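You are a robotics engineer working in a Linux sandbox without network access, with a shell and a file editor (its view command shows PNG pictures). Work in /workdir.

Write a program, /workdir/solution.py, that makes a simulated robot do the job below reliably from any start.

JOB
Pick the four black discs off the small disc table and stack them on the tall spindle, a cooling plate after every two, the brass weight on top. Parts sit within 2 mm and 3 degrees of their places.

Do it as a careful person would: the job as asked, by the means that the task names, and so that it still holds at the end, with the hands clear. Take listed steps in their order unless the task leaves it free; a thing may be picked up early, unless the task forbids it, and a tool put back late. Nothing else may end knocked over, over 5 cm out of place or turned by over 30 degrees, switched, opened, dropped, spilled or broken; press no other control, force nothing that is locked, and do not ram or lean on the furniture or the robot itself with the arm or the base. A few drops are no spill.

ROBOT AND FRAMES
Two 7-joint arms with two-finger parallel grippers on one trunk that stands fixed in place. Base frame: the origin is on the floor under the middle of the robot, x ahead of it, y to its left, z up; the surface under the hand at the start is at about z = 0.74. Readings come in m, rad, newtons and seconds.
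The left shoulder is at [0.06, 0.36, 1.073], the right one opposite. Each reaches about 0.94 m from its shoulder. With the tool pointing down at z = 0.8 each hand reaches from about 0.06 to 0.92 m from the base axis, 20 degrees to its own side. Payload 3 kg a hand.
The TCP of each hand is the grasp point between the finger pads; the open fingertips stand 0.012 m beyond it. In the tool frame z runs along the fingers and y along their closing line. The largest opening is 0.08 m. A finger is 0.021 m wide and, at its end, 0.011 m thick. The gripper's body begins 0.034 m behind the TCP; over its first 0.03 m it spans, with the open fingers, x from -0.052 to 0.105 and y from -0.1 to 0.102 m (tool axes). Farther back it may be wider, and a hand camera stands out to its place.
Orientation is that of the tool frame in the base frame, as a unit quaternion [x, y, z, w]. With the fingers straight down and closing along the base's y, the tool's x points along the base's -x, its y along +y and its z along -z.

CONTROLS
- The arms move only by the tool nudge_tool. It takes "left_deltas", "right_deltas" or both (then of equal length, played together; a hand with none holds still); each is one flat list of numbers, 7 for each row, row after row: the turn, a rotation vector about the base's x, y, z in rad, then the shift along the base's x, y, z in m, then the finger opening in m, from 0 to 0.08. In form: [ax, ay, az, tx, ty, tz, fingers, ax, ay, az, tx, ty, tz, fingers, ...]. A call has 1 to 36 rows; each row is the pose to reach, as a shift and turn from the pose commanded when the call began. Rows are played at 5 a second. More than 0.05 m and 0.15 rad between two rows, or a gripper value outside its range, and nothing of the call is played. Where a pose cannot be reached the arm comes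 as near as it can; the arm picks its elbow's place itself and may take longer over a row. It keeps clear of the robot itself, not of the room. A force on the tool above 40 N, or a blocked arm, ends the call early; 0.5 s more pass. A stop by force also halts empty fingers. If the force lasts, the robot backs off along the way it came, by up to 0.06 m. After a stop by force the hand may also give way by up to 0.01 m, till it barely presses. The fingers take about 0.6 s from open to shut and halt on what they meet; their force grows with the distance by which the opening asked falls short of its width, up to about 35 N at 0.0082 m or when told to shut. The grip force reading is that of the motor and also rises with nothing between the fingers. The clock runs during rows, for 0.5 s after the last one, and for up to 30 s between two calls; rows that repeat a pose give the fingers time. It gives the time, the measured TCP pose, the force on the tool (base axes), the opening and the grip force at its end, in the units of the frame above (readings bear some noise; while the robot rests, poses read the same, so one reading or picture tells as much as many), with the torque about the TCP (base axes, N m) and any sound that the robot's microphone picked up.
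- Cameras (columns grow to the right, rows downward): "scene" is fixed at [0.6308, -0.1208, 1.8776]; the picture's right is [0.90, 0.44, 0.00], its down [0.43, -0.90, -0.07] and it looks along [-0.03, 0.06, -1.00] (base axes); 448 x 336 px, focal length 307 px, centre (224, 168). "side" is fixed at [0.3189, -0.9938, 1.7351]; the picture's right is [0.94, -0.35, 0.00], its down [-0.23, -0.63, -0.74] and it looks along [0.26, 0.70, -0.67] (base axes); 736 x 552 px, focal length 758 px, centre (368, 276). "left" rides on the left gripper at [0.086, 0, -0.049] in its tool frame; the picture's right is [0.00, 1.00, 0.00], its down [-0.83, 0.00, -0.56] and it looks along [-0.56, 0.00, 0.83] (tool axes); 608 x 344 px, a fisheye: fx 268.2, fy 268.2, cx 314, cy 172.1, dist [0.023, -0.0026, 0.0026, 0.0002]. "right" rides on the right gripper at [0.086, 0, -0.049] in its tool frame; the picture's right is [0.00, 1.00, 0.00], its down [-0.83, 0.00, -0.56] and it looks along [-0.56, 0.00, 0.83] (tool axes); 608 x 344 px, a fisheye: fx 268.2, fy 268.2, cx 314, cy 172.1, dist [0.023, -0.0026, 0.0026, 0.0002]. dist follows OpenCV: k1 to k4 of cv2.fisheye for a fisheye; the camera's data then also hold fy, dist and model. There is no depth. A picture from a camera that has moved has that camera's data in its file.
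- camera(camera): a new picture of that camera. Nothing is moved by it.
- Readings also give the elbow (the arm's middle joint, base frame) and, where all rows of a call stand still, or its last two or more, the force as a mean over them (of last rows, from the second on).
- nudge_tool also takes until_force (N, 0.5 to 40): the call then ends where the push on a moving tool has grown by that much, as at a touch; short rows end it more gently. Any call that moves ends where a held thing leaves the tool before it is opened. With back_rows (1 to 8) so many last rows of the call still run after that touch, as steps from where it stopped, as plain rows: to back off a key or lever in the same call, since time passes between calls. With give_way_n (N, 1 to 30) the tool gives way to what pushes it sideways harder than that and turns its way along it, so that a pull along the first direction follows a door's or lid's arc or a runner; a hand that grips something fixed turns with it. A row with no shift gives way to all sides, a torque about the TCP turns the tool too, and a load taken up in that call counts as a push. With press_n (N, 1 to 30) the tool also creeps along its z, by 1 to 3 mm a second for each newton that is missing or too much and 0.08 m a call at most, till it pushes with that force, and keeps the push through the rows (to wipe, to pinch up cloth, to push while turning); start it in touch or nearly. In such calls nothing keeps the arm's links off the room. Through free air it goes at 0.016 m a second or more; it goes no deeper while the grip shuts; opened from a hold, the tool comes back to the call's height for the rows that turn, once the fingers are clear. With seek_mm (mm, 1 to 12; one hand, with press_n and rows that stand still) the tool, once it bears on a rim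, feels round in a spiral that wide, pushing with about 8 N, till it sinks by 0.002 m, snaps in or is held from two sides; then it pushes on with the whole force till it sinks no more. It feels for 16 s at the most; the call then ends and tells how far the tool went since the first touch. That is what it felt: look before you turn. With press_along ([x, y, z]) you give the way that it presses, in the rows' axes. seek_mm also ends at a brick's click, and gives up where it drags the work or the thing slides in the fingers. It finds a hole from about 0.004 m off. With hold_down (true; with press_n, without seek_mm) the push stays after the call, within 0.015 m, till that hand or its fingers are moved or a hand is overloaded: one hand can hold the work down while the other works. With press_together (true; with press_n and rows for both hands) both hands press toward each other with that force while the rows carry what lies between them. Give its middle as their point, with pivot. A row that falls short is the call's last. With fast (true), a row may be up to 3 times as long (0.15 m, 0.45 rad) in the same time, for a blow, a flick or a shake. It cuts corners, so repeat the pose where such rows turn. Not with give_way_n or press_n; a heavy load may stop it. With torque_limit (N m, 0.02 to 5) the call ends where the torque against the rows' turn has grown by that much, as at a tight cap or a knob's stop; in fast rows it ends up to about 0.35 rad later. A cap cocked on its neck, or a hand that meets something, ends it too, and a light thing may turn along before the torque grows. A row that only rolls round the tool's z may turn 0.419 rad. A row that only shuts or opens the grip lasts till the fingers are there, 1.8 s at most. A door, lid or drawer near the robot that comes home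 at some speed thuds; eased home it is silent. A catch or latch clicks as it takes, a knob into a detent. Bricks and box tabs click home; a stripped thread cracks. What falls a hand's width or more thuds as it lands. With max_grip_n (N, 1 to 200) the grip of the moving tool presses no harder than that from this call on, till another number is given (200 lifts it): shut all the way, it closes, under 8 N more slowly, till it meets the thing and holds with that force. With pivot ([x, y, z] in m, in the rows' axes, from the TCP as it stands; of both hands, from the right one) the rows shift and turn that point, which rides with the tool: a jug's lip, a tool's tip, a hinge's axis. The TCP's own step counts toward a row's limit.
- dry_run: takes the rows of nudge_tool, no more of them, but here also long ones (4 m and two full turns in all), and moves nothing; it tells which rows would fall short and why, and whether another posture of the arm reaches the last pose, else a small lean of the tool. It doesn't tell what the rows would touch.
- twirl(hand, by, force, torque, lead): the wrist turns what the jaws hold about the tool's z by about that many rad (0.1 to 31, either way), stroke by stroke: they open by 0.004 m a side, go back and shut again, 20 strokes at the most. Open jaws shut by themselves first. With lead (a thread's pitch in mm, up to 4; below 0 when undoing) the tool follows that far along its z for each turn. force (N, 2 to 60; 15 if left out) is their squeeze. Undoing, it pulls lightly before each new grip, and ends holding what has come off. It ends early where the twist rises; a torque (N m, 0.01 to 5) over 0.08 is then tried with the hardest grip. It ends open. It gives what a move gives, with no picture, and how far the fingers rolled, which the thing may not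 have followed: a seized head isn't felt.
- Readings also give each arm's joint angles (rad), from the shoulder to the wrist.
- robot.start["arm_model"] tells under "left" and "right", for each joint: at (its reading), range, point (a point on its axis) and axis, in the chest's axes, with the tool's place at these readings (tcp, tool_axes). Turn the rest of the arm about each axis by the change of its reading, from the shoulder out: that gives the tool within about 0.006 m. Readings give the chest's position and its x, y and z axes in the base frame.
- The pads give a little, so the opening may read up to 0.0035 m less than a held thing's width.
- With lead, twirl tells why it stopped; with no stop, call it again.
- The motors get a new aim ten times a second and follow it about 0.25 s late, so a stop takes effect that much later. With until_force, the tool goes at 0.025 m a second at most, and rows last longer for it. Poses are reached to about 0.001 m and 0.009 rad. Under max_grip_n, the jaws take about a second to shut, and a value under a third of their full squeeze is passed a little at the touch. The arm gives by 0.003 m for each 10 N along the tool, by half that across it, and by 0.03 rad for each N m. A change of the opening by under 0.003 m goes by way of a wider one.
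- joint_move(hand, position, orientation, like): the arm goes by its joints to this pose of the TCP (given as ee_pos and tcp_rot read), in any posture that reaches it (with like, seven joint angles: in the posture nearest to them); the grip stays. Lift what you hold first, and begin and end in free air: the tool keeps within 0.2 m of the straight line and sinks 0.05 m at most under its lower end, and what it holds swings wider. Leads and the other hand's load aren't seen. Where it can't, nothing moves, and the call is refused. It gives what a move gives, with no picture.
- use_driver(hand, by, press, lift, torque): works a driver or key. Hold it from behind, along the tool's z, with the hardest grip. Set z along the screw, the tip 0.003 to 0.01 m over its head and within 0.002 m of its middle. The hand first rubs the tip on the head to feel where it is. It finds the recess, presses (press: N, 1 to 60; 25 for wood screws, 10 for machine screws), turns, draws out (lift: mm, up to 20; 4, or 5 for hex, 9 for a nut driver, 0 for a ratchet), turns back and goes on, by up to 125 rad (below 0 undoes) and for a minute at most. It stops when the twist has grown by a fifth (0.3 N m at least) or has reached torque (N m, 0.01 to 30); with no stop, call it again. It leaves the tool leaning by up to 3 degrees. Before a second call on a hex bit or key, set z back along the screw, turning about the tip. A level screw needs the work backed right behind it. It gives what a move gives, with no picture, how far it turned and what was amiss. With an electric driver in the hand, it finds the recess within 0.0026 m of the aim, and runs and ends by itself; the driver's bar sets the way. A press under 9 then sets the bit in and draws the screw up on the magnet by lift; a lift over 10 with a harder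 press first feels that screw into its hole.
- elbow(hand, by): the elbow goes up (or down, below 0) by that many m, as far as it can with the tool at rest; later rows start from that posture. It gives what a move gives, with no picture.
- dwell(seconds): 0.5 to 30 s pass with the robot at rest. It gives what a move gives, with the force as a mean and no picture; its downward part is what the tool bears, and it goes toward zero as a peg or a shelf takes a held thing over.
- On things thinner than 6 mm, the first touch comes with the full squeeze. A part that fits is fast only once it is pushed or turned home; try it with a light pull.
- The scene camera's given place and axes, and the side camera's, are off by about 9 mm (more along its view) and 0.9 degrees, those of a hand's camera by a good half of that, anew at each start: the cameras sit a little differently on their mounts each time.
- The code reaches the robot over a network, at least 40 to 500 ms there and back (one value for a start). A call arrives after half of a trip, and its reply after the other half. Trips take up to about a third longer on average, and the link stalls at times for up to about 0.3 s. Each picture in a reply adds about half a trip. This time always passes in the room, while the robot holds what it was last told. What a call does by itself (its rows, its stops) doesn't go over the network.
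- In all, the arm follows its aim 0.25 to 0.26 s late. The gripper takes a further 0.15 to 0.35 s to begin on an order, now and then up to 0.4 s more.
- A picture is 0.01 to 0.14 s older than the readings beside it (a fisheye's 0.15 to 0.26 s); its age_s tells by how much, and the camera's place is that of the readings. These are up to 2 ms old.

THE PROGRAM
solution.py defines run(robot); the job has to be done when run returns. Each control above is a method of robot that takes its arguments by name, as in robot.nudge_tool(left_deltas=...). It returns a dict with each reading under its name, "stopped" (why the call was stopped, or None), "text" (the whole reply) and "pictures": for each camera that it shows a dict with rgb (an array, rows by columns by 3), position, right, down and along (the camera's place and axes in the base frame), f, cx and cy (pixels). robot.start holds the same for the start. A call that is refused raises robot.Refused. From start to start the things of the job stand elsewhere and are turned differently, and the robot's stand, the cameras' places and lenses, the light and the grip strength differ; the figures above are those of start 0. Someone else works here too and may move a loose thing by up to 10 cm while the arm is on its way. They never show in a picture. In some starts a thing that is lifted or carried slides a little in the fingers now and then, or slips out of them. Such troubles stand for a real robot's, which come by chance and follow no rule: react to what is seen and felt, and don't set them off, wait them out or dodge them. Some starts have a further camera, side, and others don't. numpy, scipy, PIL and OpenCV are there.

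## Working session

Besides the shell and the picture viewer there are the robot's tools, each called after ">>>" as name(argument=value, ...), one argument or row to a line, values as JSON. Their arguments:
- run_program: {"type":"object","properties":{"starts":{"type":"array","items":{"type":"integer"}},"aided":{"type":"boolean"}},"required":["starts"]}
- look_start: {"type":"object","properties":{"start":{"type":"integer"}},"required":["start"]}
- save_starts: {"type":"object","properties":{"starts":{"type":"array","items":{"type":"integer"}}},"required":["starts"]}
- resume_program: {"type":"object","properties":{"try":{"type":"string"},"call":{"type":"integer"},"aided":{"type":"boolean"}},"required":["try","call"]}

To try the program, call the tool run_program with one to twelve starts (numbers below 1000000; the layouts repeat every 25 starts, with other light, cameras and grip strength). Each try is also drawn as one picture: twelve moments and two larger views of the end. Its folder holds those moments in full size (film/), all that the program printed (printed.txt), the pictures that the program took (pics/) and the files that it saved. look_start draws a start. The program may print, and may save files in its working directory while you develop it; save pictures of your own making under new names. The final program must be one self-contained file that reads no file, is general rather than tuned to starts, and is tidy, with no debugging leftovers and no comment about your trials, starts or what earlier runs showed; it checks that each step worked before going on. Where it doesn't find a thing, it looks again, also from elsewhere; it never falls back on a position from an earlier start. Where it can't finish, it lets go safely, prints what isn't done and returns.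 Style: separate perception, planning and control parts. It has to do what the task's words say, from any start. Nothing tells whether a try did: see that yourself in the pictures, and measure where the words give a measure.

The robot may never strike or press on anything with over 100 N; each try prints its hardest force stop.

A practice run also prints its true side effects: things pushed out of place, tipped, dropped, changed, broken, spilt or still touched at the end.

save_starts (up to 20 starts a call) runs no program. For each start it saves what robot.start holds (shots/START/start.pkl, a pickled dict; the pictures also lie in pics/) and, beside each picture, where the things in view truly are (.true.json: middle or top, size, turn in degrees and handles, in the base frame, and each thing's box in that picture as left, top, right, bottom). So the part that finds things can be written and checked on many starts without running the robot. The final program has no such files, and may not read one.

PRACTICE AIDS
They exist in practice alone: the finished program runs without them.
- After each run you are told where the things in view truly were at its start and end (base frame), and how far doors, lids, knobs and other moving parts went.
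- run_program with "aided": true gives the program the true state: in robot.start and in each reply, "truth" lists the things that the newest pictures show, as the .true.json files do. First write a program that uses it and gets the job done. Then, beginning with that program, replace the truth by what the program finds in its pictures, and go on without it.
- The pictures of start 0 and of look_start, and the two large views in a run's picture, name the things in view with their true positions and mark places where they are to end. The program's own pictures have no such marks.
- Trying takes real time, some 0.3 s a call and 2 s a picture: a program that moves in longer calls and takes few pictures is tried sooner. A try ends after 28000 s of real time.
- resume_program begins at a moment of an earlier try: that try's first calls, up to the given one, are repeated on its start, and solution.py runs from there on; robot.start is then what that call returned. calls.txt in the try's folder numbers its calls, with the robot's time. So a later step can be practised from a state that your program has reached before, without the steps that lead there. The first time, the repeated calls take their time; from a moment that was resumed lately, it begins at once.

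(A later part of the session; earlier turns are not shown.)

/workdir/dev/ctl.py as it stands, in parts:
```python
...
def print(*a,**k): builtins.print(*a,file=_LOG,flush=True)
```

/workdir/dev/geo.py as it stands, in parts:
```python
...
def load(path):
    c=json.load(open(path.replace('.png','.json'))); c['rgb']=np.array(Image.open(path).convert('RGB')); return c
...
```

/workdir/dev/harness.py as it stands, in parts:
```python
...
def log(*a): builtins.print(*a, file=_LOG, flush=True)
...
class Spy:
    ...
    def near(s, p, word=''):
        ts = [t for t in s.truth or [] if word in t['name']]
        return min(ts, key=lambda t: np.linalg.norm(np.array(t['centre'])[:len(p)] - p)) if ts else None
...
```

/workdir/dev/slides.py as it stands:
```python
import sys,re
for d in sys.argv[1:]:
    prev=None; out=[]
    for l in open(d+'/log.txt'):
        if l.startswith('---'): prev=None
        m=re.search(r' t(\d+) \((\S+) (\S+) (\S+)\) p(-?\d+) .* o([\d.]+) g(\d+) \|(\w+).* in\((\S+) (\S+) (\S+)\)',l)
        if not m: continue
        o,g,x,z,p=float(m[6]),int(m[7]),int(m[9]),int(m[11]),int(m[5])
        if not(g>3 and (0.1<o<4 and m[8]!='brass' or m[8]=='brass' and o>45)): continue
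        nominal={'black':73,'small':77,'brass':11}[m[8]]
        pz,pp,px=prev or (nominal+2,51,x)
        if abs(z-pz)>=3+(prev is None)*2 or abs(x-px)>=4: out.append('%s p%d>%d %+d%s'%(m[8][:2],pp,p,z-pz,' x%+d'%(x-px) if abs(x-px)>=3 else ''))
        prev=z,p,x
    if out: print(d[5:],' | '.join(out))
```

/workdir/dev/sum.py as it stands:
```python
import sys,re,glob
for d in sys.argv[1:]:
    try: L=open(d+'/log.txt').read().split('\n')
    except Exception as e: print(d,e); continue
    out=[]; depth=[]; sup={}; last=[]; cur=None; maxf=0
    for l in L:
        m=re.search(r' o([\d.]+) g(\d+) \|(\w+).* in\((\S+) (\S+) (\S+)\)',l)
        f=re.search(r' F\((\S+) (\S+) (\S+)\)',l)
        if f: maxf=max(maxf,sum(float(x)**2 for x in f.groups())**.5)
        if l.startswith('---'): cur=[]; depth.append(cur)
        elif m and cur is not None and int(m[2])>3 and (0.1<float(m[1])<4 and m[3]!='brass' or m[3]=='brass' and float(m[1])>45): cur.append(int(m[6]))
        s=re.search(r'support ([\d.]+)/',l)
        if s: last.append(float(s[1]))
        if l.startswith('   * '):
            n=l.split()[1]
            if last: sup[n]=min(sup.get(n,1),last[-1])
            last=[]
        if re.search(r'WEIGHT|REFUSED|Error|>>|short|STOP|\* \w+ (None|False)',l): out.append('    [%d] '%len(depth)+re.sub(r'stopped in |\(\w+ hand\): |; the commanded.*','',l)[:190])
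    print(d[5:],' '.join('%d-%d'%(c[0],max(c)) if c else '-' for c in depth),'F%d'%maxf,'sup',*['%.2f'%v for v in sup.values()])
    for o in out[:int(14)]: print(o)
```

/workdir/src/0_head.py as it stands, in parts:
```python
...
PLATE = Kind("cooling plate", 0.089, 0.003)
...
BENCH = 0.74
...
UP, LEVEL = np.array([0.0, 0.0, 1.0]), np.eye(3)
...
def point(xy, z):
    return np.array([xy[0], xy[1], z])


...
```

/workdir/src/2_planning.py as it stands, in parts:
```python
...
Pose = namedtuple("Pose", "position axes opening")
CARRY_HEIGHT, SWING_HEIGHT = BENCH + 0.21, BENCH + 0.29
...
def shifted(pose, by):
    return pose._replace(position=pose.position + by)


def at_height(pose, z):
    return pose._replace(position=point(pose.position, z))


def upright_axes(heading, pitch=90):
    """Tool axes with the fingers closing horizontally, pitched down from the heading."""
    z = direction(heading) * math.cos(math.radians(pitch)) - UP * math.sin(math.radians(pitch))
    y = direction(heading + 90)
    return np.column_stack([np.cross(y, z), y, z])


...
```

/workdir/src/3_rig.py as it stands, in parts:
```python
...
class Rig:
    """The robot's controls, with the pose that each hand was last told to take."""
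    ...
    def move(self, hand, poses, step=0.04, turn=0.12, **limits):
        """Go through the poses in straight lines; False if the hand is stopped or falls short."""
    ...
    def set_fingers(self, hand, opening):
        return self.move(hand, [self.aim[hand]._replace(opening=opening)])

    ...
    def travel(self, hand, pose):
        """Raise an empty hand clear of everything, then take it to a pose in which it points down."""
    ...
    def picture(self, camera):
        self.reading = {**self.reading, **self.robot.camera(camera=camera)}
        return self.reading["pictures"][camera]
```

>>> run_program(
  starts=[20,24,25,15,9,5],
  aided=true,
)

```text
start 20: the program ran to its end; ended at 258 s after 148 calls; force stops 0; side effects: none; picture: runs/024_start20/film.png
truly, at the start (base frame, m): black disc middle [0.529, 0.384, 0.813], turned -90.0 degrees; black disc middle [0.529, 0.177, 0.813], turned -90.0 degrees; small cooling plate middle [0.736, -0.03, 0.813], turned -90.0 degrees; black disc middle [0.736, 0.384, 0.813], turned -90.0 degrees; black disc middle [0.736, 0.177, 0.813], turned -90.0 degrees; small cooling plate middle [0.736, -0.24, 0.813], turned -90.0 degrees; brass ring weight middle [0.503, -0.235, 0.757], turned 106.0 degrees
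truly, at the end (base frame, m): black disc middle [0.528, -0.045, 0.776], turned -138.0 degrees; black disc middle [0.528, -0.045, 0.775], turned -116.0 degrees; small cooling plate middle [0.528, -0.045, 0.778], turned -71.0 degrees; black disc middle [0.528, -0.045, 0.782], turned -131.0 degrees; black disc middle [0.528, -0.045, 0.781], turned -117.0 degrees; small cooling plate middle [0.869, -0.275, 0.741], turned -94.0 degrees; brass ring weight middle [0.503, -0.235, 0.757], turned 106.0 degrees
Stopped: a cooling plate has fallen. Not stacked: cooling plate, brass weight.

start 24: the program ran to its end; ended at 296 s after 142 calls; force stops 0; side effects: none; picture: runs/024_start24/film.png
truly, at the start (base frame, m): black disc middle [0.529, 0.434, 0.813], turned -90.0 degrees; black disc middle [0.529, 0.227, 0.813], turned -90.0 degrees; small cooling plate middle [0.736, 0.02, 0.813], turned -90.0 degrees; black disc middle [0.736, 0.434, 0.813], turned -90.0 degrees; black disc middle [0.736, 0.227, 0.813], turned -90.0 degrees; small cooling plate middle [0.736, -0.19, 0.813], turned -90.0 degrees; brass ring weight middle [0.49, -0.151, 0.757], turned -57.0 degrees
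truly, at the end (base frame, m): black disc middle [0.528, 0.005, 0.781], turned -136.0 degrees; black disc middle [0.528, 0.005, 0.775], turned -117.0 degrees; small cooling plate middle [0.528, 0.005, 0.778], turned -73.0 degrees; black disc middle [0.528, 0.005, 0.782], turned -135.0 degrees; black disc middle [0.528, 0.005, 0.776], turned -115.0 degrees; small cooling plate middle [0.528, 0.005, 0.784], turned -90.0 degrees; brass ring weight middle [0.528, 0.005, 0.803], turned -56.0 degrees
Done: four discs, two cooling plates and the brass weight are on the spindle.

start 25: the program ran to its end; ended at 259 s after 137 calls; force stops 0; side effects: none; picture: runs/024_start25/film.png
truly, at the start (base frame, m): black disc middle [0.579, 0.284, 0.813], turned -90.0 degrees; black disc middle [0.579, 0.077, 0.813], turned -90.0 degrees; small cooling plate middle [0.786, -0.13, 0.813], turned -90.0 degrees; black disc middle [0.786, 0.284, 0.813], turned -90.0 degrees; black disc middle [0.786, 0.077, 0.813], turned -90.0 degrees; small cooling plate middle [0.786, -0.34, 0.813], turned -90.0 degrees; brass ring weight middle [0.66, -0.035, 0.757], turned -172.0 degrees
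truly, at the end (base frame, m): black disc middle [0.578, -0.145, 0.776], turned -130.0 degrees; black disc middle [0.578, -0.145, 0.775], turned -107.0 degrees; small cooling plate middle [0.578, -0.145, 0.784], turned -67.0 degrees; black disc middle [0.578, -0.145, 0.781], turned -130.0 degrees; black disc middle [0.578, -0.145, 0.782], turned -128.0 degrees; small cooling plate middle [0.578, -0.145, 0.778], turned -65.0 degrees; brass ring weight middle [0.578, -0.145, 0.803], turned -169.0 degrees
Done: four discs, two cooling plates and the brass weight are on the spindle.

start 15: the program ran to its end; ended at 251 s after 138 calls; force stops 0; side effects: none; picture: runs/024_start15/film.png
truly, at the start (base frame, m): black disc middle [0.529, 0.233, 0.813], turned -90.0 degrees; black disc middle [0.529, 0.026, 0.813], turned -90.0 degrees; small cooling plate middle [0.736, -0.18, 0.813], turned -90.0 degrees; black disc middle [0.736, 0.233, 0.813], turned -90.0 degrees; black disc middle [0.736, 0.026, 0.813], turned -90.0 degrees; small cooling plate middle [0.736, -0.39, 0.813], turned -90.0 degrees; brass ring weight middle [0.597, -0.482, 0.757], turned 48.0 degrees
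truly, at the end (base frame, m): black disc middle [0.528, -0.195, 0.776], turned -133.0 degrees; black disc middle [0.528, -0.195, 0.775], turned -107.0 degrees; small cooling plate middle [0.528, -0.195, 0.778], turned -88.0 degrees; black disc middle [0.528, -0.195, 0.782], turned -129.0 degrees; black disc middle [0.528, -0.195, 0.781], turned -117.0 degrees; small cooling plate middle [0.528, -0.195, 0.784], turned -64.0 degrees; brass ring weight middle [0.528, -0.195, 0.803], turned 48.0 degrees
Done: four discs, two cooling plates and the brass weight are on the spindle.

start 9: the program ran to its end; ended at 250 s after 137 calls; force stops 0; side effects: none; picture: runs/024_start9/film.png
truly, at the start (base frame, m): black disc middle [0.529, 0.334, 0.813], turned -90.0 degrees; black disc middle [0.529, 0.127, 0.813], turned -90.0 degrees; small cooling plate middle [0.736, -0.08, 0.813], turned -90.0 degrees; black disc middle [0.736, 0.334, 0.813], turned -90.0 degrees; black disc middle [0.736, 0.127, 0.813], turned -90.0 degrees; small cooling plate middle [0.736, -0.29, 0.813], turned -90.0 degrees; brass ring weight middle [0.599, -0.335, 0.757], turned 172.0 degrees
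truly, at the end (base frame, m): black disc middle [0.528, -0.095, 0.776], turned -136.0 degrees; black disc middle [0.528, -0.095, 0.775], turned -108.0 degrees; small cooling plate middle [0.528, -0.095, 0.784], turned -77.0 degrees; black disc middle [0.528, -0.095, 0.782], turned -140.0 degrees; black disc middle [0.528, -0.095, 0.781], turned -116.0 degrees; small cooling plate middle [0.528, -0.095, 0.778], turned -65.0 degrees; brass ring weight middle [0.528, -0.095, 0.803], turned 171.0 degrees
Done: four discs, two cooling plates and the brass weight are on the spindle.

start 5: the program ran to its end; ended at 306 s after 138 calls; force stops 0; side effects: none; picture: runs/024_start5/film.png
truly, at the start (base frame, m): black disc middle [0.629, 0.384, 0.813], turned -90.0 degrees; black disc middle [0.629, 0.177, 0.813], turned -90.0 degrees; small cooling plate middle [0.836, -0.03, 0.813], turned -90.0 degrees; black disc middle [0.836, 0.384, 0.813], turned -90.0 degrees; black disc middle [0.836, 0.177, 0.813], turned -90.0 degrees; small cooling plate middle [0.836, -0.24, 0.813], turned -90.0 degrees; brass ring weight middle [0.736, -0.356, 0.757], turned -134.0 degrees
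truly, at the end (base frame, m): black disc middle [0.628, -0.045, 0.776], turned -130.0 degrees; black disc middle [0.628, -0.045, 0.775], turned -105.0 degrees; small cooling plate middle [0.628, -0.045, 0.778], turned -79.0 degrees; black disc middle [0.628, -0.044, 0.782], turned -99.0 degrees; black disc middle [0.628, -0.045, 0.781], turned -112.0 degrees; small cooling plate middle [0.628, -0.045, 0.784], turned -84.0 degrees; brass ring weight middle [0.628, -0.044, 0.803], turned -134.0 degrees
Done: four discs, two cooling plates and the brass weight are on the spindle.
```

```bash
cd /workdir && python3 dev/sum.py runs/024* | grep -v "as much as was asked"; python3 dev/slides.py runs/024*
```

```text
024_start15 76-76 71-73 76-77 76-76 76-76 81-82 12-12 F18 sup 0.82 0.76 0.88 0.86 0.86
    [6] 109 rn t192 (0.698 -0.446 0.843) p37 F(2 6 7) o8.8 g44 |small (0.740 -0.381 0.819) t16 in(-3 27 76) STOP row 4 the held thing left the tool
024_start20 72-72 71-73 91-91 70-72 72-73 - F13 sup 0.90 0.89 0.88 0.12
    [6] 109 rn t200 (0.665 -0.219 0.937) p4 F(-0 -0 1) o0.1 g21 STOP row 11 the held thing left the tool
    [6]    * find_waiting_part None 0.1s
    [6]    * find_waiting_part None 0.4s
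    [6]    * find_waiting_part None 0.4s
024_start24 75-75 75-76 76-88 74-75 73-73 76-76 11-11 F10 sup 0.76 0.79 0.88 0.90 0.88
024_start25 75-75 72-72 83-83 81-81 77-77 82-82 12-13 F16 sup 0.78 0.81 0.85 0.79 0.85
    [7]    WEIGHT MOVED [ 0.657 -0.036  0.757] [ 0.705 -0.052  0.757]
024_start5 75-75 73-74 76-78 74-74 75-77 82-85 10-11 F18 sup 0.79 0.74 0.86 0.85 0.86
    [5] 92 ln t199 (0.799 0.435 0.848) p34 F(-1 -2 7) o5.4 g34 |black (0.839 0.378 0.822) t21 in(1 -18 72) STOP row 5 the held thing left the tool
024_start9 73-74 72-73 78-79 72-73 75-75 80-82 8-9 F15 sup 0.76 0.72 0.79 0.87 0.63
024_start20 sm p51>0 +12 | bl p51>0 -5
024_start24 sm p0>5 +6 | sm p5>5 +6
024_start25 bl p51>0 +6
024_start9 br p51>90 -5
```

```bash
cd /workdir && tail -3 runs/024_start20/calls.txt && cat > tmp/f1.py <<'E'

def run(robot):
    try: job(robot)
    except Exception: log(_tb.format_exc())
def job(robot):
    spy = Spy(robot); spy.start = dict(_pickle.load(open('/workdir/runs/004_start0/start_full.pkl','rb')), **robot.start) if 'arm_model' not in robot.start else robot.start
    rig = Rig(spy); h = 'right'
    c = np.array([0.869, -0.275, 0.74]); R = PLATE.radius
    for grip, dz in ((200, 0.0003), (15, 0.0003), (8, 0.0003), (15, -0.0005)):
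        rig.picture(h); t = spy.near(c, 'plate'); c = point(t['centre'], BENCH); log('---', grip, dz, t)
        axes = upright_axes(20); d = -axes[:, 1] * np.sign(axes[1, 1])
        p = Pose(c + d * (R + 0.0152) / 2 + 0.012 * UP, axes, 0.08)
        rig.travel(h, at_height(p, SWING_HEIGHT)); rig.move(h, [shifted(p, 0.02 * UP)])
        rig.move(h, [shifted(p, -0.004 * UP)], step=0.004, until_force=3)
        rig.move(h, [shifted(rig.aim[h], dz * UP)])
        rig.move(h, [rig.aim[h]._replace(opening=0)], max_grip_n=grip)
        rig.move(h, [shifted(rig.aim[h], 0.03 * UP)], step=0.005); rig.picture(h); rig.picture('left')
        rig.move(h, [shifted(rig.aim[h], -0.028 * UP)], step=0.005); rig.set_fingers(h, 0.08)
        rig.move(h, [shifted(rig.aim[h], 0.1 * UP)])
E
cat src/0_head.py src/1_perception.py src/2_planning.py src/3_rig.py dev/harness.py tmp/f1.py > solution.py
python3 - <<'E'
import pickle
s=pickle.load(open('/workdir/runs/004_start0/start_full.pkl','rb')); print(s.keys())
E
```

```text
146 252.8 s camera
147 255.0 s joint_move
148 257.6 s joint_move
dict_keys(['stopped', 'text', 'time', 'left_ee_pos', 'left_tcp_rot', 'left_contact_force', 'left_torque', 'left_opening', 'left_finger_force', 'left_joint angles', 'left_elbow', 'right_ee_pos', 'right_tcp_rot', 'right_contact_force', 'right_torque', 'right_opening', 'right_finger_force', 'right_joint angles', 'right_elbow', 'chest position', 'chest axes', 'truth', 'pictures', 'arm_model'])
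```

>>> resume_program(
  try="024_start20",
  call=148,
  aided=true,
)

```text
start 20: the program ran to its end; ended at 346 s after 51 calls; force stops 0; side effects: none; picture: runs/025_start20/film.png
truly, at the start (base frame, m): black disc middle [0.529, 0.384, 0.813], turned -90.0 degrees; black disc middle [0.529, 0.177, 0.813], turned -90.0 degrees; small cooling plate middle [0.736, -0.03, 0.813], turned -90.0 degrees; black disc middle [0.736, 0.384, 0.813], turned -90.0 degrees; black disc middle [0.736, 0.177, 0.813], turned -90.0 degrees; small cooling plate middle [0.736, -0.24, 0.813], turned -90.0 degrees; brass ring weight middle [0.503, -0.235, 0.757], turned 106.0 degrees
truly, at the end (base frame, m): black disc middle [0.528, -0.045, 0.776], turned -139.0 degrees; black disc middle [0.528, -0.045, 0.775], turned -114.0 degrees; small cooling plate middle [0.773, -0.129, 0.78], turned -71.0 degrees; black disc middle [0.528, -0.045, 0.78], turned -131.0 degrees; black disc middle [0.528, -0.045, 0.778], turned -116.0 degrees; small cooling plate middle [0.849, -0.267, 0.746], turned -87.0 degrees; brass ring weight middle [0.503, -0.235, 0.757], turned 106.0 degrees; leaflet middle [0.965, 0.022, 0.873], turned -96.0 degrees
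```

```bash
cd /workdir && cut -c1-200 $(ls -d runs/* | tail -1)/log.txt
```

```text
1 cam right
--- 200 0.0003 {'name': 'small cooling plate', 'centre': [0.836, -0.263, 0.779], 'size': [0.178, 0.178, 0.003], 'yaw': -86.0, 'tilt': 26, 'foot_top_z': [0.732, 0.826]}
2 rn t261 (0.847 -0.312 1.033) p90 F(-0 0 0) o79.9 g0 >>right hand out of reach, approached as far as the arm can: row 10 (row 10: the arm is stretched; short by 0.009 m and 0.017 rad)
3 rn t264 (0.855 -0.311 0.771) p90 F(0 0 0) o79.9 g0 |small (0.836 -0.263 0.779) t26 in(1 52 -8)
4 rn t265 (0.853 -0.312 0.770) p90 F(-1 0 2) o79.9 g0 |small (0.837 -0.263 0.779) t25 in(-2 52 -9) STOP stopped in row 3 (right hand): the force on the tool changed by as much as was asked; the comman
5 rn t266 (0.853 -0.312 0.770) p90 F(1 0 0) o79.9 g0 |small (0.837 -0.263 0.779) t25 in(-2 52 -9)
6 rn t268 (0.854 -0.312 0.768) p90 F(0 -1 -1) o70.2 g28 |small (0.837 -0.265 0.779) t25 in(-0 50 -11)
7 rn t271 (0.852 -0.311 0.799) p90 F(-1 -0 0) o0.0 g23 |small (0.849 -0.267 0.746) t3 in(-12 43 53) STOP stopped in row 6 (right hand): the held thing left the tool; the commanded pose is now the meas
8 cam right
9 cam left
10 rn t273 (0.852 -0.313 0.773) p90 F(1 -0 1) o0.0 g22 |small (0.849 -0.267 0.746) t3 in(-13 44 28)
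11 rn t275 (0.852 -0.313 0.773) p90 F(0 -1 0) o79.9 g0 |small (0.849 -0.267 0.746) t3 in(-13 44 28)
12 rn t276 (0.856 -0.313 0.871) p90 F(0 0 -0) o79.9 g0 |small (0.849 -0.267 0.746) t3 in(-9 45 125)
13 cam right
--- 15 0.0003 {'name': 'small cooling plate', 'centre': [0.849, -0.267, 0.746], 'size': [0.178, 0.178, 0.003], 'yaw': -87.0, 'tilt': 3, 'foot_top_z': [0.738, 0.754]}
14 rn t282 (0.853 -0.313 0.999) p90 F(0 1 0) o79.9 g0 >>right hand out of reach, approached as far as the arm can: row 4 (row 4: the arm is stretched; short by 0.03 m and 0.0 rad)
15 rn t283 (0.854 -0.314 1.002) p90 F(-1 -0 -0) o79.9 g0 >>right hand out of reach, approached as far as the arm can: row 1 (row 1: the arm is stretched; short by 0.034 m and 0.0 rad)
16 rn t285 (0.863 -0.315 0.805) p90 F(-1 -0 -0) o79.9 g0 |small (0.849 -0.267 0.746) t3 in(-3 49 59) >>right hand out of reach, approached as far as the arm can: row 6 (row 6: the arm is stretched; sh
17 rn t288 (0.861 -0.316 0.764) p90 F(-1 -1 -0) o79.9 g0 |small (0.849 -0.267 0.746) t3 in(-6 50 18) >>right hand out of reach, approached as far as the arm can: row 13 (row 13: the arm is stretched; 
18 rn t289 (0.861 -0.316 0.764) p90 F(-0 -1 -0) o79.9 g0 |small (0.849 -0.267 0.746) t3 in(-6 50 18)
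19 rn t293 (0.861 -0.316 0.764) p90 F(-0 0 0) o0.1 g22 |small (0.849 -0.267 0.746) t3 in(-6 50 18)
20 rn t295 (0.859 -0.319 0.791) p90 F(-1 -0 -1) o0.1 g22 |small (0.849 -0.267 0.746) t3 in(-8 53 45)
21 cam right
22 cam left
23 rn t298 (0.860 -0.315 0.766) p90 F(-0 -1 0) o0.1 g22 |small (0.849 -0.267 0.746) t3 in(-6 49 19)
24 rn t300 (0.860 -0.315 0.766) p90 F(-0 0 0) o79.9 g0 |small (0.849 -0.267 0.746) t3 in(-6 49 20)
25 rn t302 (0.859 -0.317 0.865) p90 F(-0 0 -0) o79.9 g0 |small (0.849 -0.267 0.746) t3 in(-7 51 119)
26 cam right
--- 8 0.0003 {'name': 'small cooling plate', 'centre': [0.849, -0.267, 0.746], 'size': [0.178, 0.178, 0.003], 'yaw': -87.0, 'tilt': 3, 'foot_top_z': [0.738, 0.754]}
27 rn t307 (0.856 -0.317 0.990) p90 F(1 -1 -0) o79.9 g0 >>right hand out of reach, approached as far as the arm can: row 4 (row 4: the arm is stretched; short by 0.007 m and 0.0 rad)
28 rn t308 (0.856 -0.317 0.993) p90 F(-0 0 1) o79.9 g0 >>right hand out of reach, approached as far as the arm can: row 1 (row 1: the arm is stretched; short by 0.019 m and 0.0 rad)
29 rn t311 (0.862 -0.316 0.805) p90 F(0 1 1) o79.9 g0 |small (0.849 -0.267 0.746) t3 in(-4 51 59) >>right hand out of reach, approached as far as the arm can: row 6 (row 6: the arm is stretched; short
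30 rn t313 (0.861 -0.316 0.781) p90 F(-2 0 0) o79.9 g0 |small (0.849 -0.267 0.746) t3 in(-5 51 35) >>right hand out of reach, approached as far as the arm can: row 7 (row 7: the arm is stretched; shor
31 rn t314 (0.862 -0.316 0.783) p90 F(0 0 1) o79.9 g0 |small (0.849 -0.267 0.746) t3 in(-5 51 37)
32 rn t320 (0.862 -0.317 0.782) p90 F(0 1 0) o0.0 g5 |small (0.849 -0.267 0.746) t3 in(-5 51 36)
33 rn t321 (0.861 -0.317 0.813) p90 F(0 -1 -0) o0.0 g5 |small (0.849 -0.267 0.746) t3 in(-6 51 66)
34 cam right
35 cam left
36 rn t324 (0.859 -0.317 0.784) p90 F(1 -0 -0) o0.0 g5 |small (0.849 -0.267 0.746) t3 in(-8 50 38)
37 rn t325 (0.859 -0.316 0.784) p90 F(0 0 -1) o79.9 g0 |small (0.849 -0.267 0.746) t3 in(-7 50 38)
38 rn t326 (0.858 -0.316 0.886) p90 F(0 -0 0) o79.9 g0 |small (0.849 -0.267 0.746) t3 in(-7 50 140)
39 cam right
--- 15 -0.0005 {'name': 'small cooling plate', 'centre': [0.849, -0.267, 0.746], 'size': [0.178, 0.178, 0.003], 'yaw': -87.0, 'tilt': 3, 'foot_top_z': [0.738, 0.754]}
40 rn t330 (0.860 -0.316 0.958) p90 F(1 -0 -0) o79.9 g0 >>right hand out of reach, approached as far as the arm can: row 3 (row 3: the arm is stretched; short by 0.037 m and 0.0 rad)
41 rn t331 (0.859 -0.316 0.962) p90 F(0 0 0) o79.9 g0 >>right hand out of reach, approached as far as the arm can: row 1 (row 1: the arm is stretched; short by 0.033 m and 0.0 rad)
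42 rn t333 (0.863 -0.317 0.791) p90 F(-0 -0 0) o79.9 g0 |small (0.849 -0.267 0.746) t3 in(-3 51 45) >>right hand out of reach, approached as far as the arm can: row 5 (row 5: the arm is stretched; sho
43 rn t334 (0.862 -0.319 0.780) p90 F(-0 -0 0) o79.9 g0 |small (0.849 -0.267 0.746) t3 in(-6 53 35) >>right hand out of reach, approached as far as the arm can: row 4 (row 4: the arm is stretched; sho
44 rn t335 (0.862 -0.319 0.780) p90 F(0 0 -0) o79.9 g0 |small (0.849 -0.267 0.746) t3 in(-6 53 35)
45 rn t340 (0.862 -0.319 0.780) p90 F(-0 0 0) o0.0 g16 |small (0.849 -0.267 0.746) t3 in(-6 53 35)
46 rn t341 (0.862 -0.320 0.810) p90 F(0 -0 0) o0.0 g15 |small (0.849 -0.267 0.746) t3 in(-5 54 64)
47 cam right
48 cam left
49 rn t344 (0.863 -0.321 0.782) p89 F(1 -0 -0) o0.0 g15 |small (0.849 -0.267 0.746) t3 in(-6 55 36)
50 rn t345 (0.863 -0.321 0.781) p89 F(0 -0 0) o79.8 g0 |small (0.849 -0.267 0.746) t3 in(-6 55 35)
51 rn t346 (0.863 -0.320 0.879) p89 F(0 -0 2) o79.8 g0 |small (0.849 -0.267 0.746) t3 in(-4 54 133)
```

```bash
cd /workdir && ls && cat dev/build.sh && wc -l src/*.py && cat src/0_head.py src/1_perception.py
```

```text
dev
pics
runs
shots
solution.py
src
start0
tmp
#!/bin/bash
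cd /workdir; cat src/0_head.py $(ls src/[1-9]*.py) "$@" > solution.py
   79 src/0_head.py
  310 src/1_perception.py
  416 src/2_planning.py
   84 src/3_rig.py
  239 src/4_job.py
 1128 total
"""Stack four discs, two cooling plates and the brass weight on the tall spindle.

The flat parts are wider than the gripper opens, so each is pinched at its rim,
threaded onto the spindle nearly level, and then guided down the shaft with its
rim held loosely between the fingers. The weight is taken by its collar from above.
"""
import copy
import itertools
import math
from collections import namedtuple
from dataclasses import dataclass, field, replace

import cv2
import numpy as np
from scipy.ndimage import gaussian_filter, map_coordinates
from scipy.optimize import least_squares
from scipy.spatial.transform import Rotation

# Sizes in metres; heights are above the bench top.
Kind = namedtuple("Kind", "name radius thickness")
DISC = Kind("black disc", 0.0875, 0.0017)
PLATE = Kind("cooling plate", 0.089, 0.003)
ORDER = (DISC, DISC, PLATE, DISC, DISC, PLATE)
HOLE_RADIUS = 0.0185
SHOULDER_RADIUS, SHOULDER_HEIGHT, PEG_RADIUS, PEG_HEIGHT = 0.034, 0.072, 0.014, 0.080
TABLE_RADIUS, TABLE_UNDERSIDE, TABLE_HEIGHT, HUB_RADIUS, HUB_HEIGHT = 0.19, 0.012, 0.026, 0.023, 0.031
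BASE_RADIUS, BASE_HEIGHT, PLATFORM_RADIUS, PLATFORM_HEIGHT = 0.072, 0.008, 0.052, 0.034
SHAFT_RADIUS, SHAFT_HEIGHT, TIP_RADIUS, TIP_HEIGHT = 0.0177, 0.088, 0.006, 0.109
FLANGE_RADIUS, FLANGE_HEIGHT, COLLAR_RADIUS, COLLAR_HEIGHT, BORE_RADIUS = 0.04, 0.006, 0.027, 0.034, 0.019
FINGERTIP, PALM, MAX_OPENING = 0.012, 0.034, 0.08
WEIGHT_GRIP_HEIGHT = 0.028
BENCH = 0.74
HANDS = ("left", "right")
SIDE, OTHER = {"left": 1, "right": -1}, {"left": "right", "right": "left"}
CAMERA_IN_TOOL, CAMERA_LEAN = np.array([0.086, 0.0, -0.049]), 34
UP, LEVEL = np.array([0.0, 0.0, 1.0]), np.eye(3)


class Failure(Exception):
    """The job cannot go on."""


@dataclass(eq=False)
class Part:
    kind: Kind
    xy: np.ndarray


@dataclass
class World:
    """What is known of the bench and the things on it."""
    spindle: np.ndarray
    table: np.ndarray
    pegs: list
    waiting: list
    weight: np.ndarray = None
    stacked: list = field(default_factory=list)

    @property
    def stack_top(self):
        return BENCH + PLATFORM_HEIGHT + sum(kind.thickness for kind in self.stacked)


def point(xy, z):
    return np.array([xy[0], xy[1], z])


def direction(degrees):
    return np.array([math.cos(math.radians(degrees)), math.sin(math.radians(degrees)), 0.0])


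def rotation_between(before, after):
    return Rotation.from_matrix(after @ before.T).as_rotvec()


def rotation_by(vector):
    return cv2.Rodrigues(np.asarray(vector, float))[0]


# ----------------------------------------------------------------------------
# Perception
# ----------------------------------------------------------------------------

# Standard deviations of a shift (m) and a turn (rad), axis by axis.
READING_SLACK = np.repeat([0.001, 0.004], 3)
MOUNT_SLACK = np.repeat([0.004, 0.01], 3)
FIXED = np.zeros(6)
SLIDING = np.array([0.02, 0.02, 0, 0, 0, 0])
PINCHED = np.array([0.02, 0.02, 0.001, 0.015, 0.015, 0])
GRIPPED = np.array([0.02, 0.002, 0.02, 0.01, 0.03, 0])
RESTING = np.array([0.02, 0.02, 0.002, 0.01, 0.01, 0])
THREADED = np.array([0.002, 0.002, 0.002, 0.01, 0.01, 0])
EDGE_CONTRAST, RIM_BLUR = 5.0, 0.0008
# How far from an outline edges are sought, in pixels, round by round.
COARSE, FINE = (12, 10, 8, 6, 4, 3, 2, 2), (5, 4, 3, 2, 2)
SEARCH_AREA = (0.2, -0.8), (1.1, 0.8)
RING = np.array([direction(angle) for angle in range(0, 360, 5)])

# The circular edges of each thing, as (radius, bottom, top) above its foot.
SPINDLE_RIMS = ((0.071, 0, 0.006), (0.0517, 0.029, 0.034))
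WEIGHT_RIMS = ((0.0397, 0, 0.003), (0.0268, 0.032, 0.032), (0.0188, 0.033, 0.033))


@dataclass(eq=False)
class Body:
    """A round thing to be matched with pictures, and how far off its pose may be."""
    rims: tuple
    foot: np.ndarray
    slack: np.ndarray
    axes: np.ndarray = field(default_factory=LEVEL.copy)

    def outline(self, eye):
        """Points of the rims as they stand out from there, and the outward direction at each."""
        outward, axis = RING @ self.axes.T, self.axes[:, 2]
        points = []
        for radius, bottom, top in self.rims:
            ring = self.foot + radius * outward
            near = ((eye - ring) * outward).sum(axis=1) > 0
            points.append(ring + np.outer(np.where(near, bottom, top), axis))
        return np.vstack(points), np.tile(outward, (len(self.rims), 1))

    def correct(self, change):
        self.foot, self.axes = self.foot + self.axes @ change[:3], self.axes @ rotation_by(change[3:])


def flat_body(kind, foot, slack, axes=LEVEL):
    return Body(((kind.radius - RIM_BLUR, 0, kind.thickness),), foot, slack, axes)


class View:
    """A hand camera's picture, with the lens and the pose that it was taken with."""

    def __init__(self, camera, picture, mount):
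        self.camera = camera
        self.image = cv2.GaussianBlur(picture["rgb"].astype(np.float32), (0, 0), 0.7)
        self.focal = np.array([picture["f"], picture["fy"]])
        self.centre = np.array([picture["cx"], picture["cy"]])
        self.distortion = np.r_[picture["dist"][::-1], 1]
        self.position = np.array(picture["position"])
        self.axes = np.column_stack([picture["right"], picture["down"], picture["along"]])
        self.correct(mount)

    def correct(self, change):
        self.position, self.axes = self.position + self.axes @ change[:3], self.axes @ rotation_by(change[3:])

    def project(self, points):
        local = (points - self.position) @ self.axes
        off_axis = np.maximum(np.linalg.norm(local[..., :2], axis=-1, keepdims=True), 1e-9)
        angle = np.arctan2(off_axis, local[..., 2:])
        bent = angle * np.polyval(self.distortion, np.minimum(angle, 1.5) ** 2)
        return self.centre + self.focal * local[..., :2] / off_axis * bent

    def shows(self, pixels):
        """Which pixels lie inside both the picture and the lens's circle."""
        inside = ((pixels > 3) & (pixels < np.array(self.image.shape[1::-1]) - 4)).all(axis=-1)
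        return inside & (np.linalg.norm((pixels - self.centre) / self.focal, axis=-1) < 1.08)

    def colours(self, pixels):
        """The colours at an array of pixels, rows by columns by 2."""
        return cv2.remap(self.image, pixels.astype(np.float32), None, cv2.INTER_CUBIC,
                         borderMode=cv2.BORDER_REPLICATE)

    def match(self, body, reach):
        """Look for an edge within so many pixels of each point of a body's outline.

        Gives the points, how their pixels move across the edge as they shift,
        the distance to the edge, and how much to trust it.
        """
        points, outward = body.outline(self.position)
        pixels = self.project(points)
        slopes = (self.project(points[:, None] + 1e-4 * np.eye(3)) - pixels[:, None]) / 1e-4
        along = np.einsum("ni,nij->nj", np.cross(body.axes[:, 2], outward), slopes)
        across = along[:, ::-1] * (1, -1) / np.linalg.norm(along, axis=1, keepdims=True)
        steps = np.arange(-reach - 0.75, reach + 0.8, 0.25)
        colours = self.colours(pixels[:, None] + steps[:, None] * across[:, None])
        contrast = np.linalg.norm(colours[:, 4:] - colours[:, :-4], axis=2)
        peak = (contrast[:, 1:-1] >= contrast[:, 2:]) & (contrast[:, 1:-1] > contrast[:, :-2])
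        contrast, steps = contrast[:, 1:-1] * peak, steps[3:-3]
        best = (np.sqrt(contrast) * np.exp(-(steps / reach) ** 2)).argmax(axis=1)
        strength = contrast[np.arange(len(best)), best] ** 2
        trust = strength / (strength + EDGE_CONTRAST ** 2) * self.shows(pixels)
        return points, np.einsum("nij,nj->ni", slopes, across), steps[best], trust

    def support(self, body):
        """The share of a body's outline that an edge in the picture follows."""
        _, slope, miss, trust = self.match(body, 3)
        tolerance = np.maximum(1, 0.0008 * np.linalg.norm(slope, axis=1))
        return np.mean((np.abs(miss) <= tolerance) & (trust > 0.6))


def adjust(views, bodies, reaches, mount_slack=FIXED):
    """Move the bodies and the views until the outlines lie on the pictures' edges.

    Gives the correction that all views of a camera share.
    """
    slack = np.concatenate([body.slack for body in bodies] + [READING_SLACK] * len(views)
                           + [mount_slack] * len(HANDS))
    blocks = np.arange(len(slack)).reshape(-1, 6)
    of_body, of_view = dict(zip(bodies, blocks)), dict(zip(views, blocks[len(bodies):]))
    of_camera = dict(zip(HANDS, blocks[-len(HANDS):]))
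    total = np.zeros(len(slack))
    for reach in reaches:
        normal, pull = np.eye(len(slack)), -total
        for view, body in itertools.product(views, bodies):
            points, slope, miss, trust = view.match(body, reach)
            by_body = np.hstack([slope @ body.axes, np.cross(points - body.foot, slope) @ body.axes])
            by_view = -np.hstack([slope @ view.axes, np.cross(points - view.position, slope) @ view.axes])
            columns = np.r_[of_body[body], of_view[view], of_camera[view.camera]]
            jacobian = np.hstack([by_body, by_view, by_view]) * slack[columns]
            weight = trust / (1 + (3 * miss / reach) ** 2) ** 2 / (0.4 * reach) ** 2
            normal[np.ix_(columns, columns)] += jacobian.T @ (weight[:, None] * jacobian)
            pull[columns] += jacobian.T @ (weight * miss)
        step = np.linalg.solve(normal, pull)
        total += step
        for body in bodies:
            body.correct((step * slack)[of_body[body]])
        for view in views:
            view.correct((step * slack)[of_view[view]] + (step * slack)[of_camera[view.camera]])
    return {camera: (total * slack)[columns] for camera, columns in of_camera.items()}


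class Map:
    """Scores for the places of the bench, gathered from several views."""
    CELL = 0.0025

    def __init__(self, views, low, high):
        self.views = views
        ticks = [np.arange(a, b, self.CELL) for a, b in zip(low, high)]
        self.places = np.stack(np.meshgrid(*ticks, indexing="ij"), axis=-1)

    def _from_above(self, view, height):
        pixels = view.project(np.dstack([self.places, np.full(self.places.shape[:2], BENCH + height)]))
        return view.colours(pixels), view.shows(pixels).astype(np.float32)

    def _offsets(self, radius):
        cells = math.ceil(radius / self.CELL) + 4
        x, y = np.mgrid[-cells:cells + 1, -cells:cells + 1] * self.CELL
        return np.hypot(x, y), np.arctan2(y, x)

    def rings(self, radius, height):
        """How well the edges round each place run along a level circle."""
        distance, angle = self._offsets(radius)
        band = np.exp(-0.5 * ((distance - radius) / 0.003) ** 2)
        band /= band.sum()
        cosines, sines, seen = np.zeros((3, *self.places.shape[:2]), np.float32)
        for view in self.views:
            image, shown = self._from_above(view, height)
            by_x, by_y = np.gradient(image, axis=(0, 1))
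            scale = shown / ((by_x ** 2 + by_y ** 2).sum(axis=2) + EDGE_CONTRAST ** 2)
            cosines += (by_x ** 2 - by_y ** 2).sum(axis=2) * scale
            sines += 2 * (by_x * by_y).sum(axis=2) * scale
            seen += shown
        score = cv2.filter2D(cosines, -1, band * np.cos(2 * angle)) + cv2.filter2D(sines, -1, band * np.sin(2 * angle))
        return score / np.maximum(cv2.filter2D(seen, -1, band), 0.6 * len(self.views))

    def brass(self, height):
        """How much yellower the weight's outline is than its surroundings, if it stood at each place."""
        distance, _ = self._offsets(0.06)
        inside, around = distance < COLLAR_RADIUS + 0.005, (distance > 0.05) & (distance < 0.06)
        yellow = np.zeros(self.places.shape[:2], np.float32)
        for view in self.views:
            image, shown = self._from_above(view, height + COLLAR_HEIGHT / 2)
            yellow += shown * yellowness(image)
        return cv2.filter2D(yellow, -1, inside / inside.sum() - around / around.sum()) / len(self.views)

    def away_from(self, xy, distance):
        return np.linalg.norm(self.places - xy, axis=2) > distance

    def peaks(self, score, count, apart):
        """The best places with their scores, no two nearer to each other than given."""
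        found = []
        for _ in range(count):
            best = np.unravel_index(score.argmax(), score.shape)
            found.append((self.places[best], score[best]))
            score = np.where(self.away_from(self.places[best], apart), score, -1)
        return found


def yellowness(colours):
    red, green, blue = np.moveaxis(colours, -1, 0)
    return np.clip(((np.minimum(red, 1.5 * green) - blue) / (red + 25) - 0.45) / 0.25, 0, 1)


def brightness(views, body):
    """The typical brightness of a flat part's face."""
    face = body.foot + np.array([radius * RING for radius in (0.05, 0.06, 0.07)]) @ body.axes.T
    values = []
    for view in views:
        pixels = view.project(face)
        values.append(view.colours(pixels).mean(axis=2)[view.shows(pixels)])
    return np.median(np.concatenate(values))




def clearest(views, body):
    """The support for a body in the two views that show it best."""
    return np.mean(sorted(view.support(body) for view in views)[-2:])


def best_fit(views, guesses, least_support):
    """Fit the likeliest guesses one by one; gives the one that the pictures bear out best, or None."""
    best = None
    for body in sorted(guesses, key=lambda guess: clearest(views, guess))[-4:]:
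        trial = [copy.copy(view) for view in views]
        adjust(trial, [body], FINE)
        support = clearest(trial, body)
        if support >= least_support:
            best, least_support = body, support
    return best


def spread(body, step, *spans):
    """Copies of a body on a grid, over a span (from, to) along each of its axes."""
    ticks = [np.arange(low, high + step / 2, step) for low, high in spans]
    return [replace(body, foot=body.foot + body.axes @ offset) for offset in itertools.product(*ticks)]


def frame(ahead, upward):
    return np.column_stack([ahead, np.cross(upward, ahead), upward])


def find_layout(views):
    """The bench before the job, and how each camera is mounted; None unless every thing is seen."""
    bench = Map(views, *SEARCH_AREA)
    places = bench.peaks(bench.rings(DISC.radius, SHOULDER_HEIGHT + DISC.thickness), len(ORDER), 1.8 * DISC.radius)
    feet = sorted((point(xy, BENCH + SHOULDER_HEIGHT) for xy, _ in places),
                  key=lambda foot: brightness(views, flat_body(DISC, foot, FIXED)))
    kinds = [DISC] * ORDER.count(DISC) + [PLATE] * ORDER.count(PLATE)
    flats = [flat_body(kind, foot, SLIDING) for kind, foot in zip(kinds, feet)]
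    (xy, _), = bench.peaks(sum(bench.rings(radius, top) for radius, _, top in SPINDLE_RIMS), 1, 0)
    spindle = Body(SPINDLE_RIMS, point(xy, BENCH), SLIDING)
    mounts = adjust(views, [*flats, spindle], COARSE, MOUNT_SLACK)
    shades = {kind: [brightness(views, body) for body, other in zip(flats, kinds) if other is kind] for kind in kinds}
    if (min(clearest(views, body) for body in [*flats, spindle]) < 0.7
            or min(shades[PLATE]) < 1.4 * max(shades[DISC])):
        return None
    parts = [Part(kind, body.foot[:2]) for kind, body in zip(kinds, flats)]
    table = np.mean([part.xy for part in parts if part.kind is DISC], axis=0)
    return World(spindle.foot[:2], table, [part.xy for part in parts], parts), mounts


def find_weight(views, world):
    """The middle of the weight's foot, on the bench or on top of something; None if it is not seen."""
    bench = Map(views, *SEARCH_AREA)
    for height in (0, world.stack_top - BENCH, TABLE_HEIGHT):
        score = bench.brass(height) + bench.rings(COLLAR_RADIUS, height + COLLAR_HEIGHT) / 2
        guesses = [guess for xy, _ in bench.peaks(score, 2, FLANGE_RADIUS)
                   for guess in spread(Body(WEIGHT_RIMS, point(xy, BENCH + height), RESTING), 0.004,
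                                       (-0.012, 0.012), (-0.012, 0.012), (0, 0))]
        weight = best_fit(views, guesses, 0.7)
        if weight:
            return point(weight.foot, BENCH + height)
    return None


def refind_weight(view, foot):
    """The weight's foot in a close view, if it still stands about there; else None."""
    guesses = spread(Body(WEIGHT_RIMS, foot, RESTING), 0.002, (-0.006, 0.006), (-0.006, 0.006), (0, 0))
    weight = best_fit([view], guesses, 0.5)
    return point(weight.foot, foot[2]) if weight else None


def find_held_weight(view, pose):
    """The foot of the weight between the fingers of the hand that took the picture; None if it is not there."""
    nominal = Body(WEIGHT_RIMS, pose.position + WEIGHT_GRIP_HEIGHT * pose.axes[:, 2], GRIPPED,
                   frame(pose.axes[:, 0], -pose.axes[:, 2]))
    weight = best_fit([view], spread(nominal, 0.002, (-0.014, 0.014), (-0.002, 0.002), (-0.016, 0.004)), 0.5)
    return weight.foot if weight else None


def find_held_part(view, kind, pose):
    """The middle of a flat part whose rim is pinched by a hand in view; None if it is not there."""
    nominal = flat_body(kind, pose.position + kind.radius * pose.axes[:, 2], PINCHED,
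                        frame(pose.axes[:, 2], pose.axes[:, 1] * np.sign(pose.axes[2, 1])))
    part = best_fit([view], spread(nominal, 0.003, (-0.021, 0.012), (-0.009, 0.009), (-0.001, -0.001)), 0.55)
    return part.foot + kind.thickness / 2 * part.axes[:, 2] if part else None


def find_waiting_part(views, part):
    """Where a part lies on its peg; None if it is not there."""
    nominal = flat_body(part.kind, point(part.xy, BENCH + SHOULDER_HEIGHT), SLIDING)
    found = best_fit(views, spread(nominal, 0.003, (-0.009, 0.009), (-0.009, 0.009), (0, 0)), 0.7)
    return found.foot[:2] if found else None


def lies_on_stack(views, world, kind):
    """Whether a part that was put on the spindle lies flat on those before it."""
    return bool(best_fit(views, [flat_body(kind, point(world.spindle, world.stack_top), THREADED)], 0.7))
```

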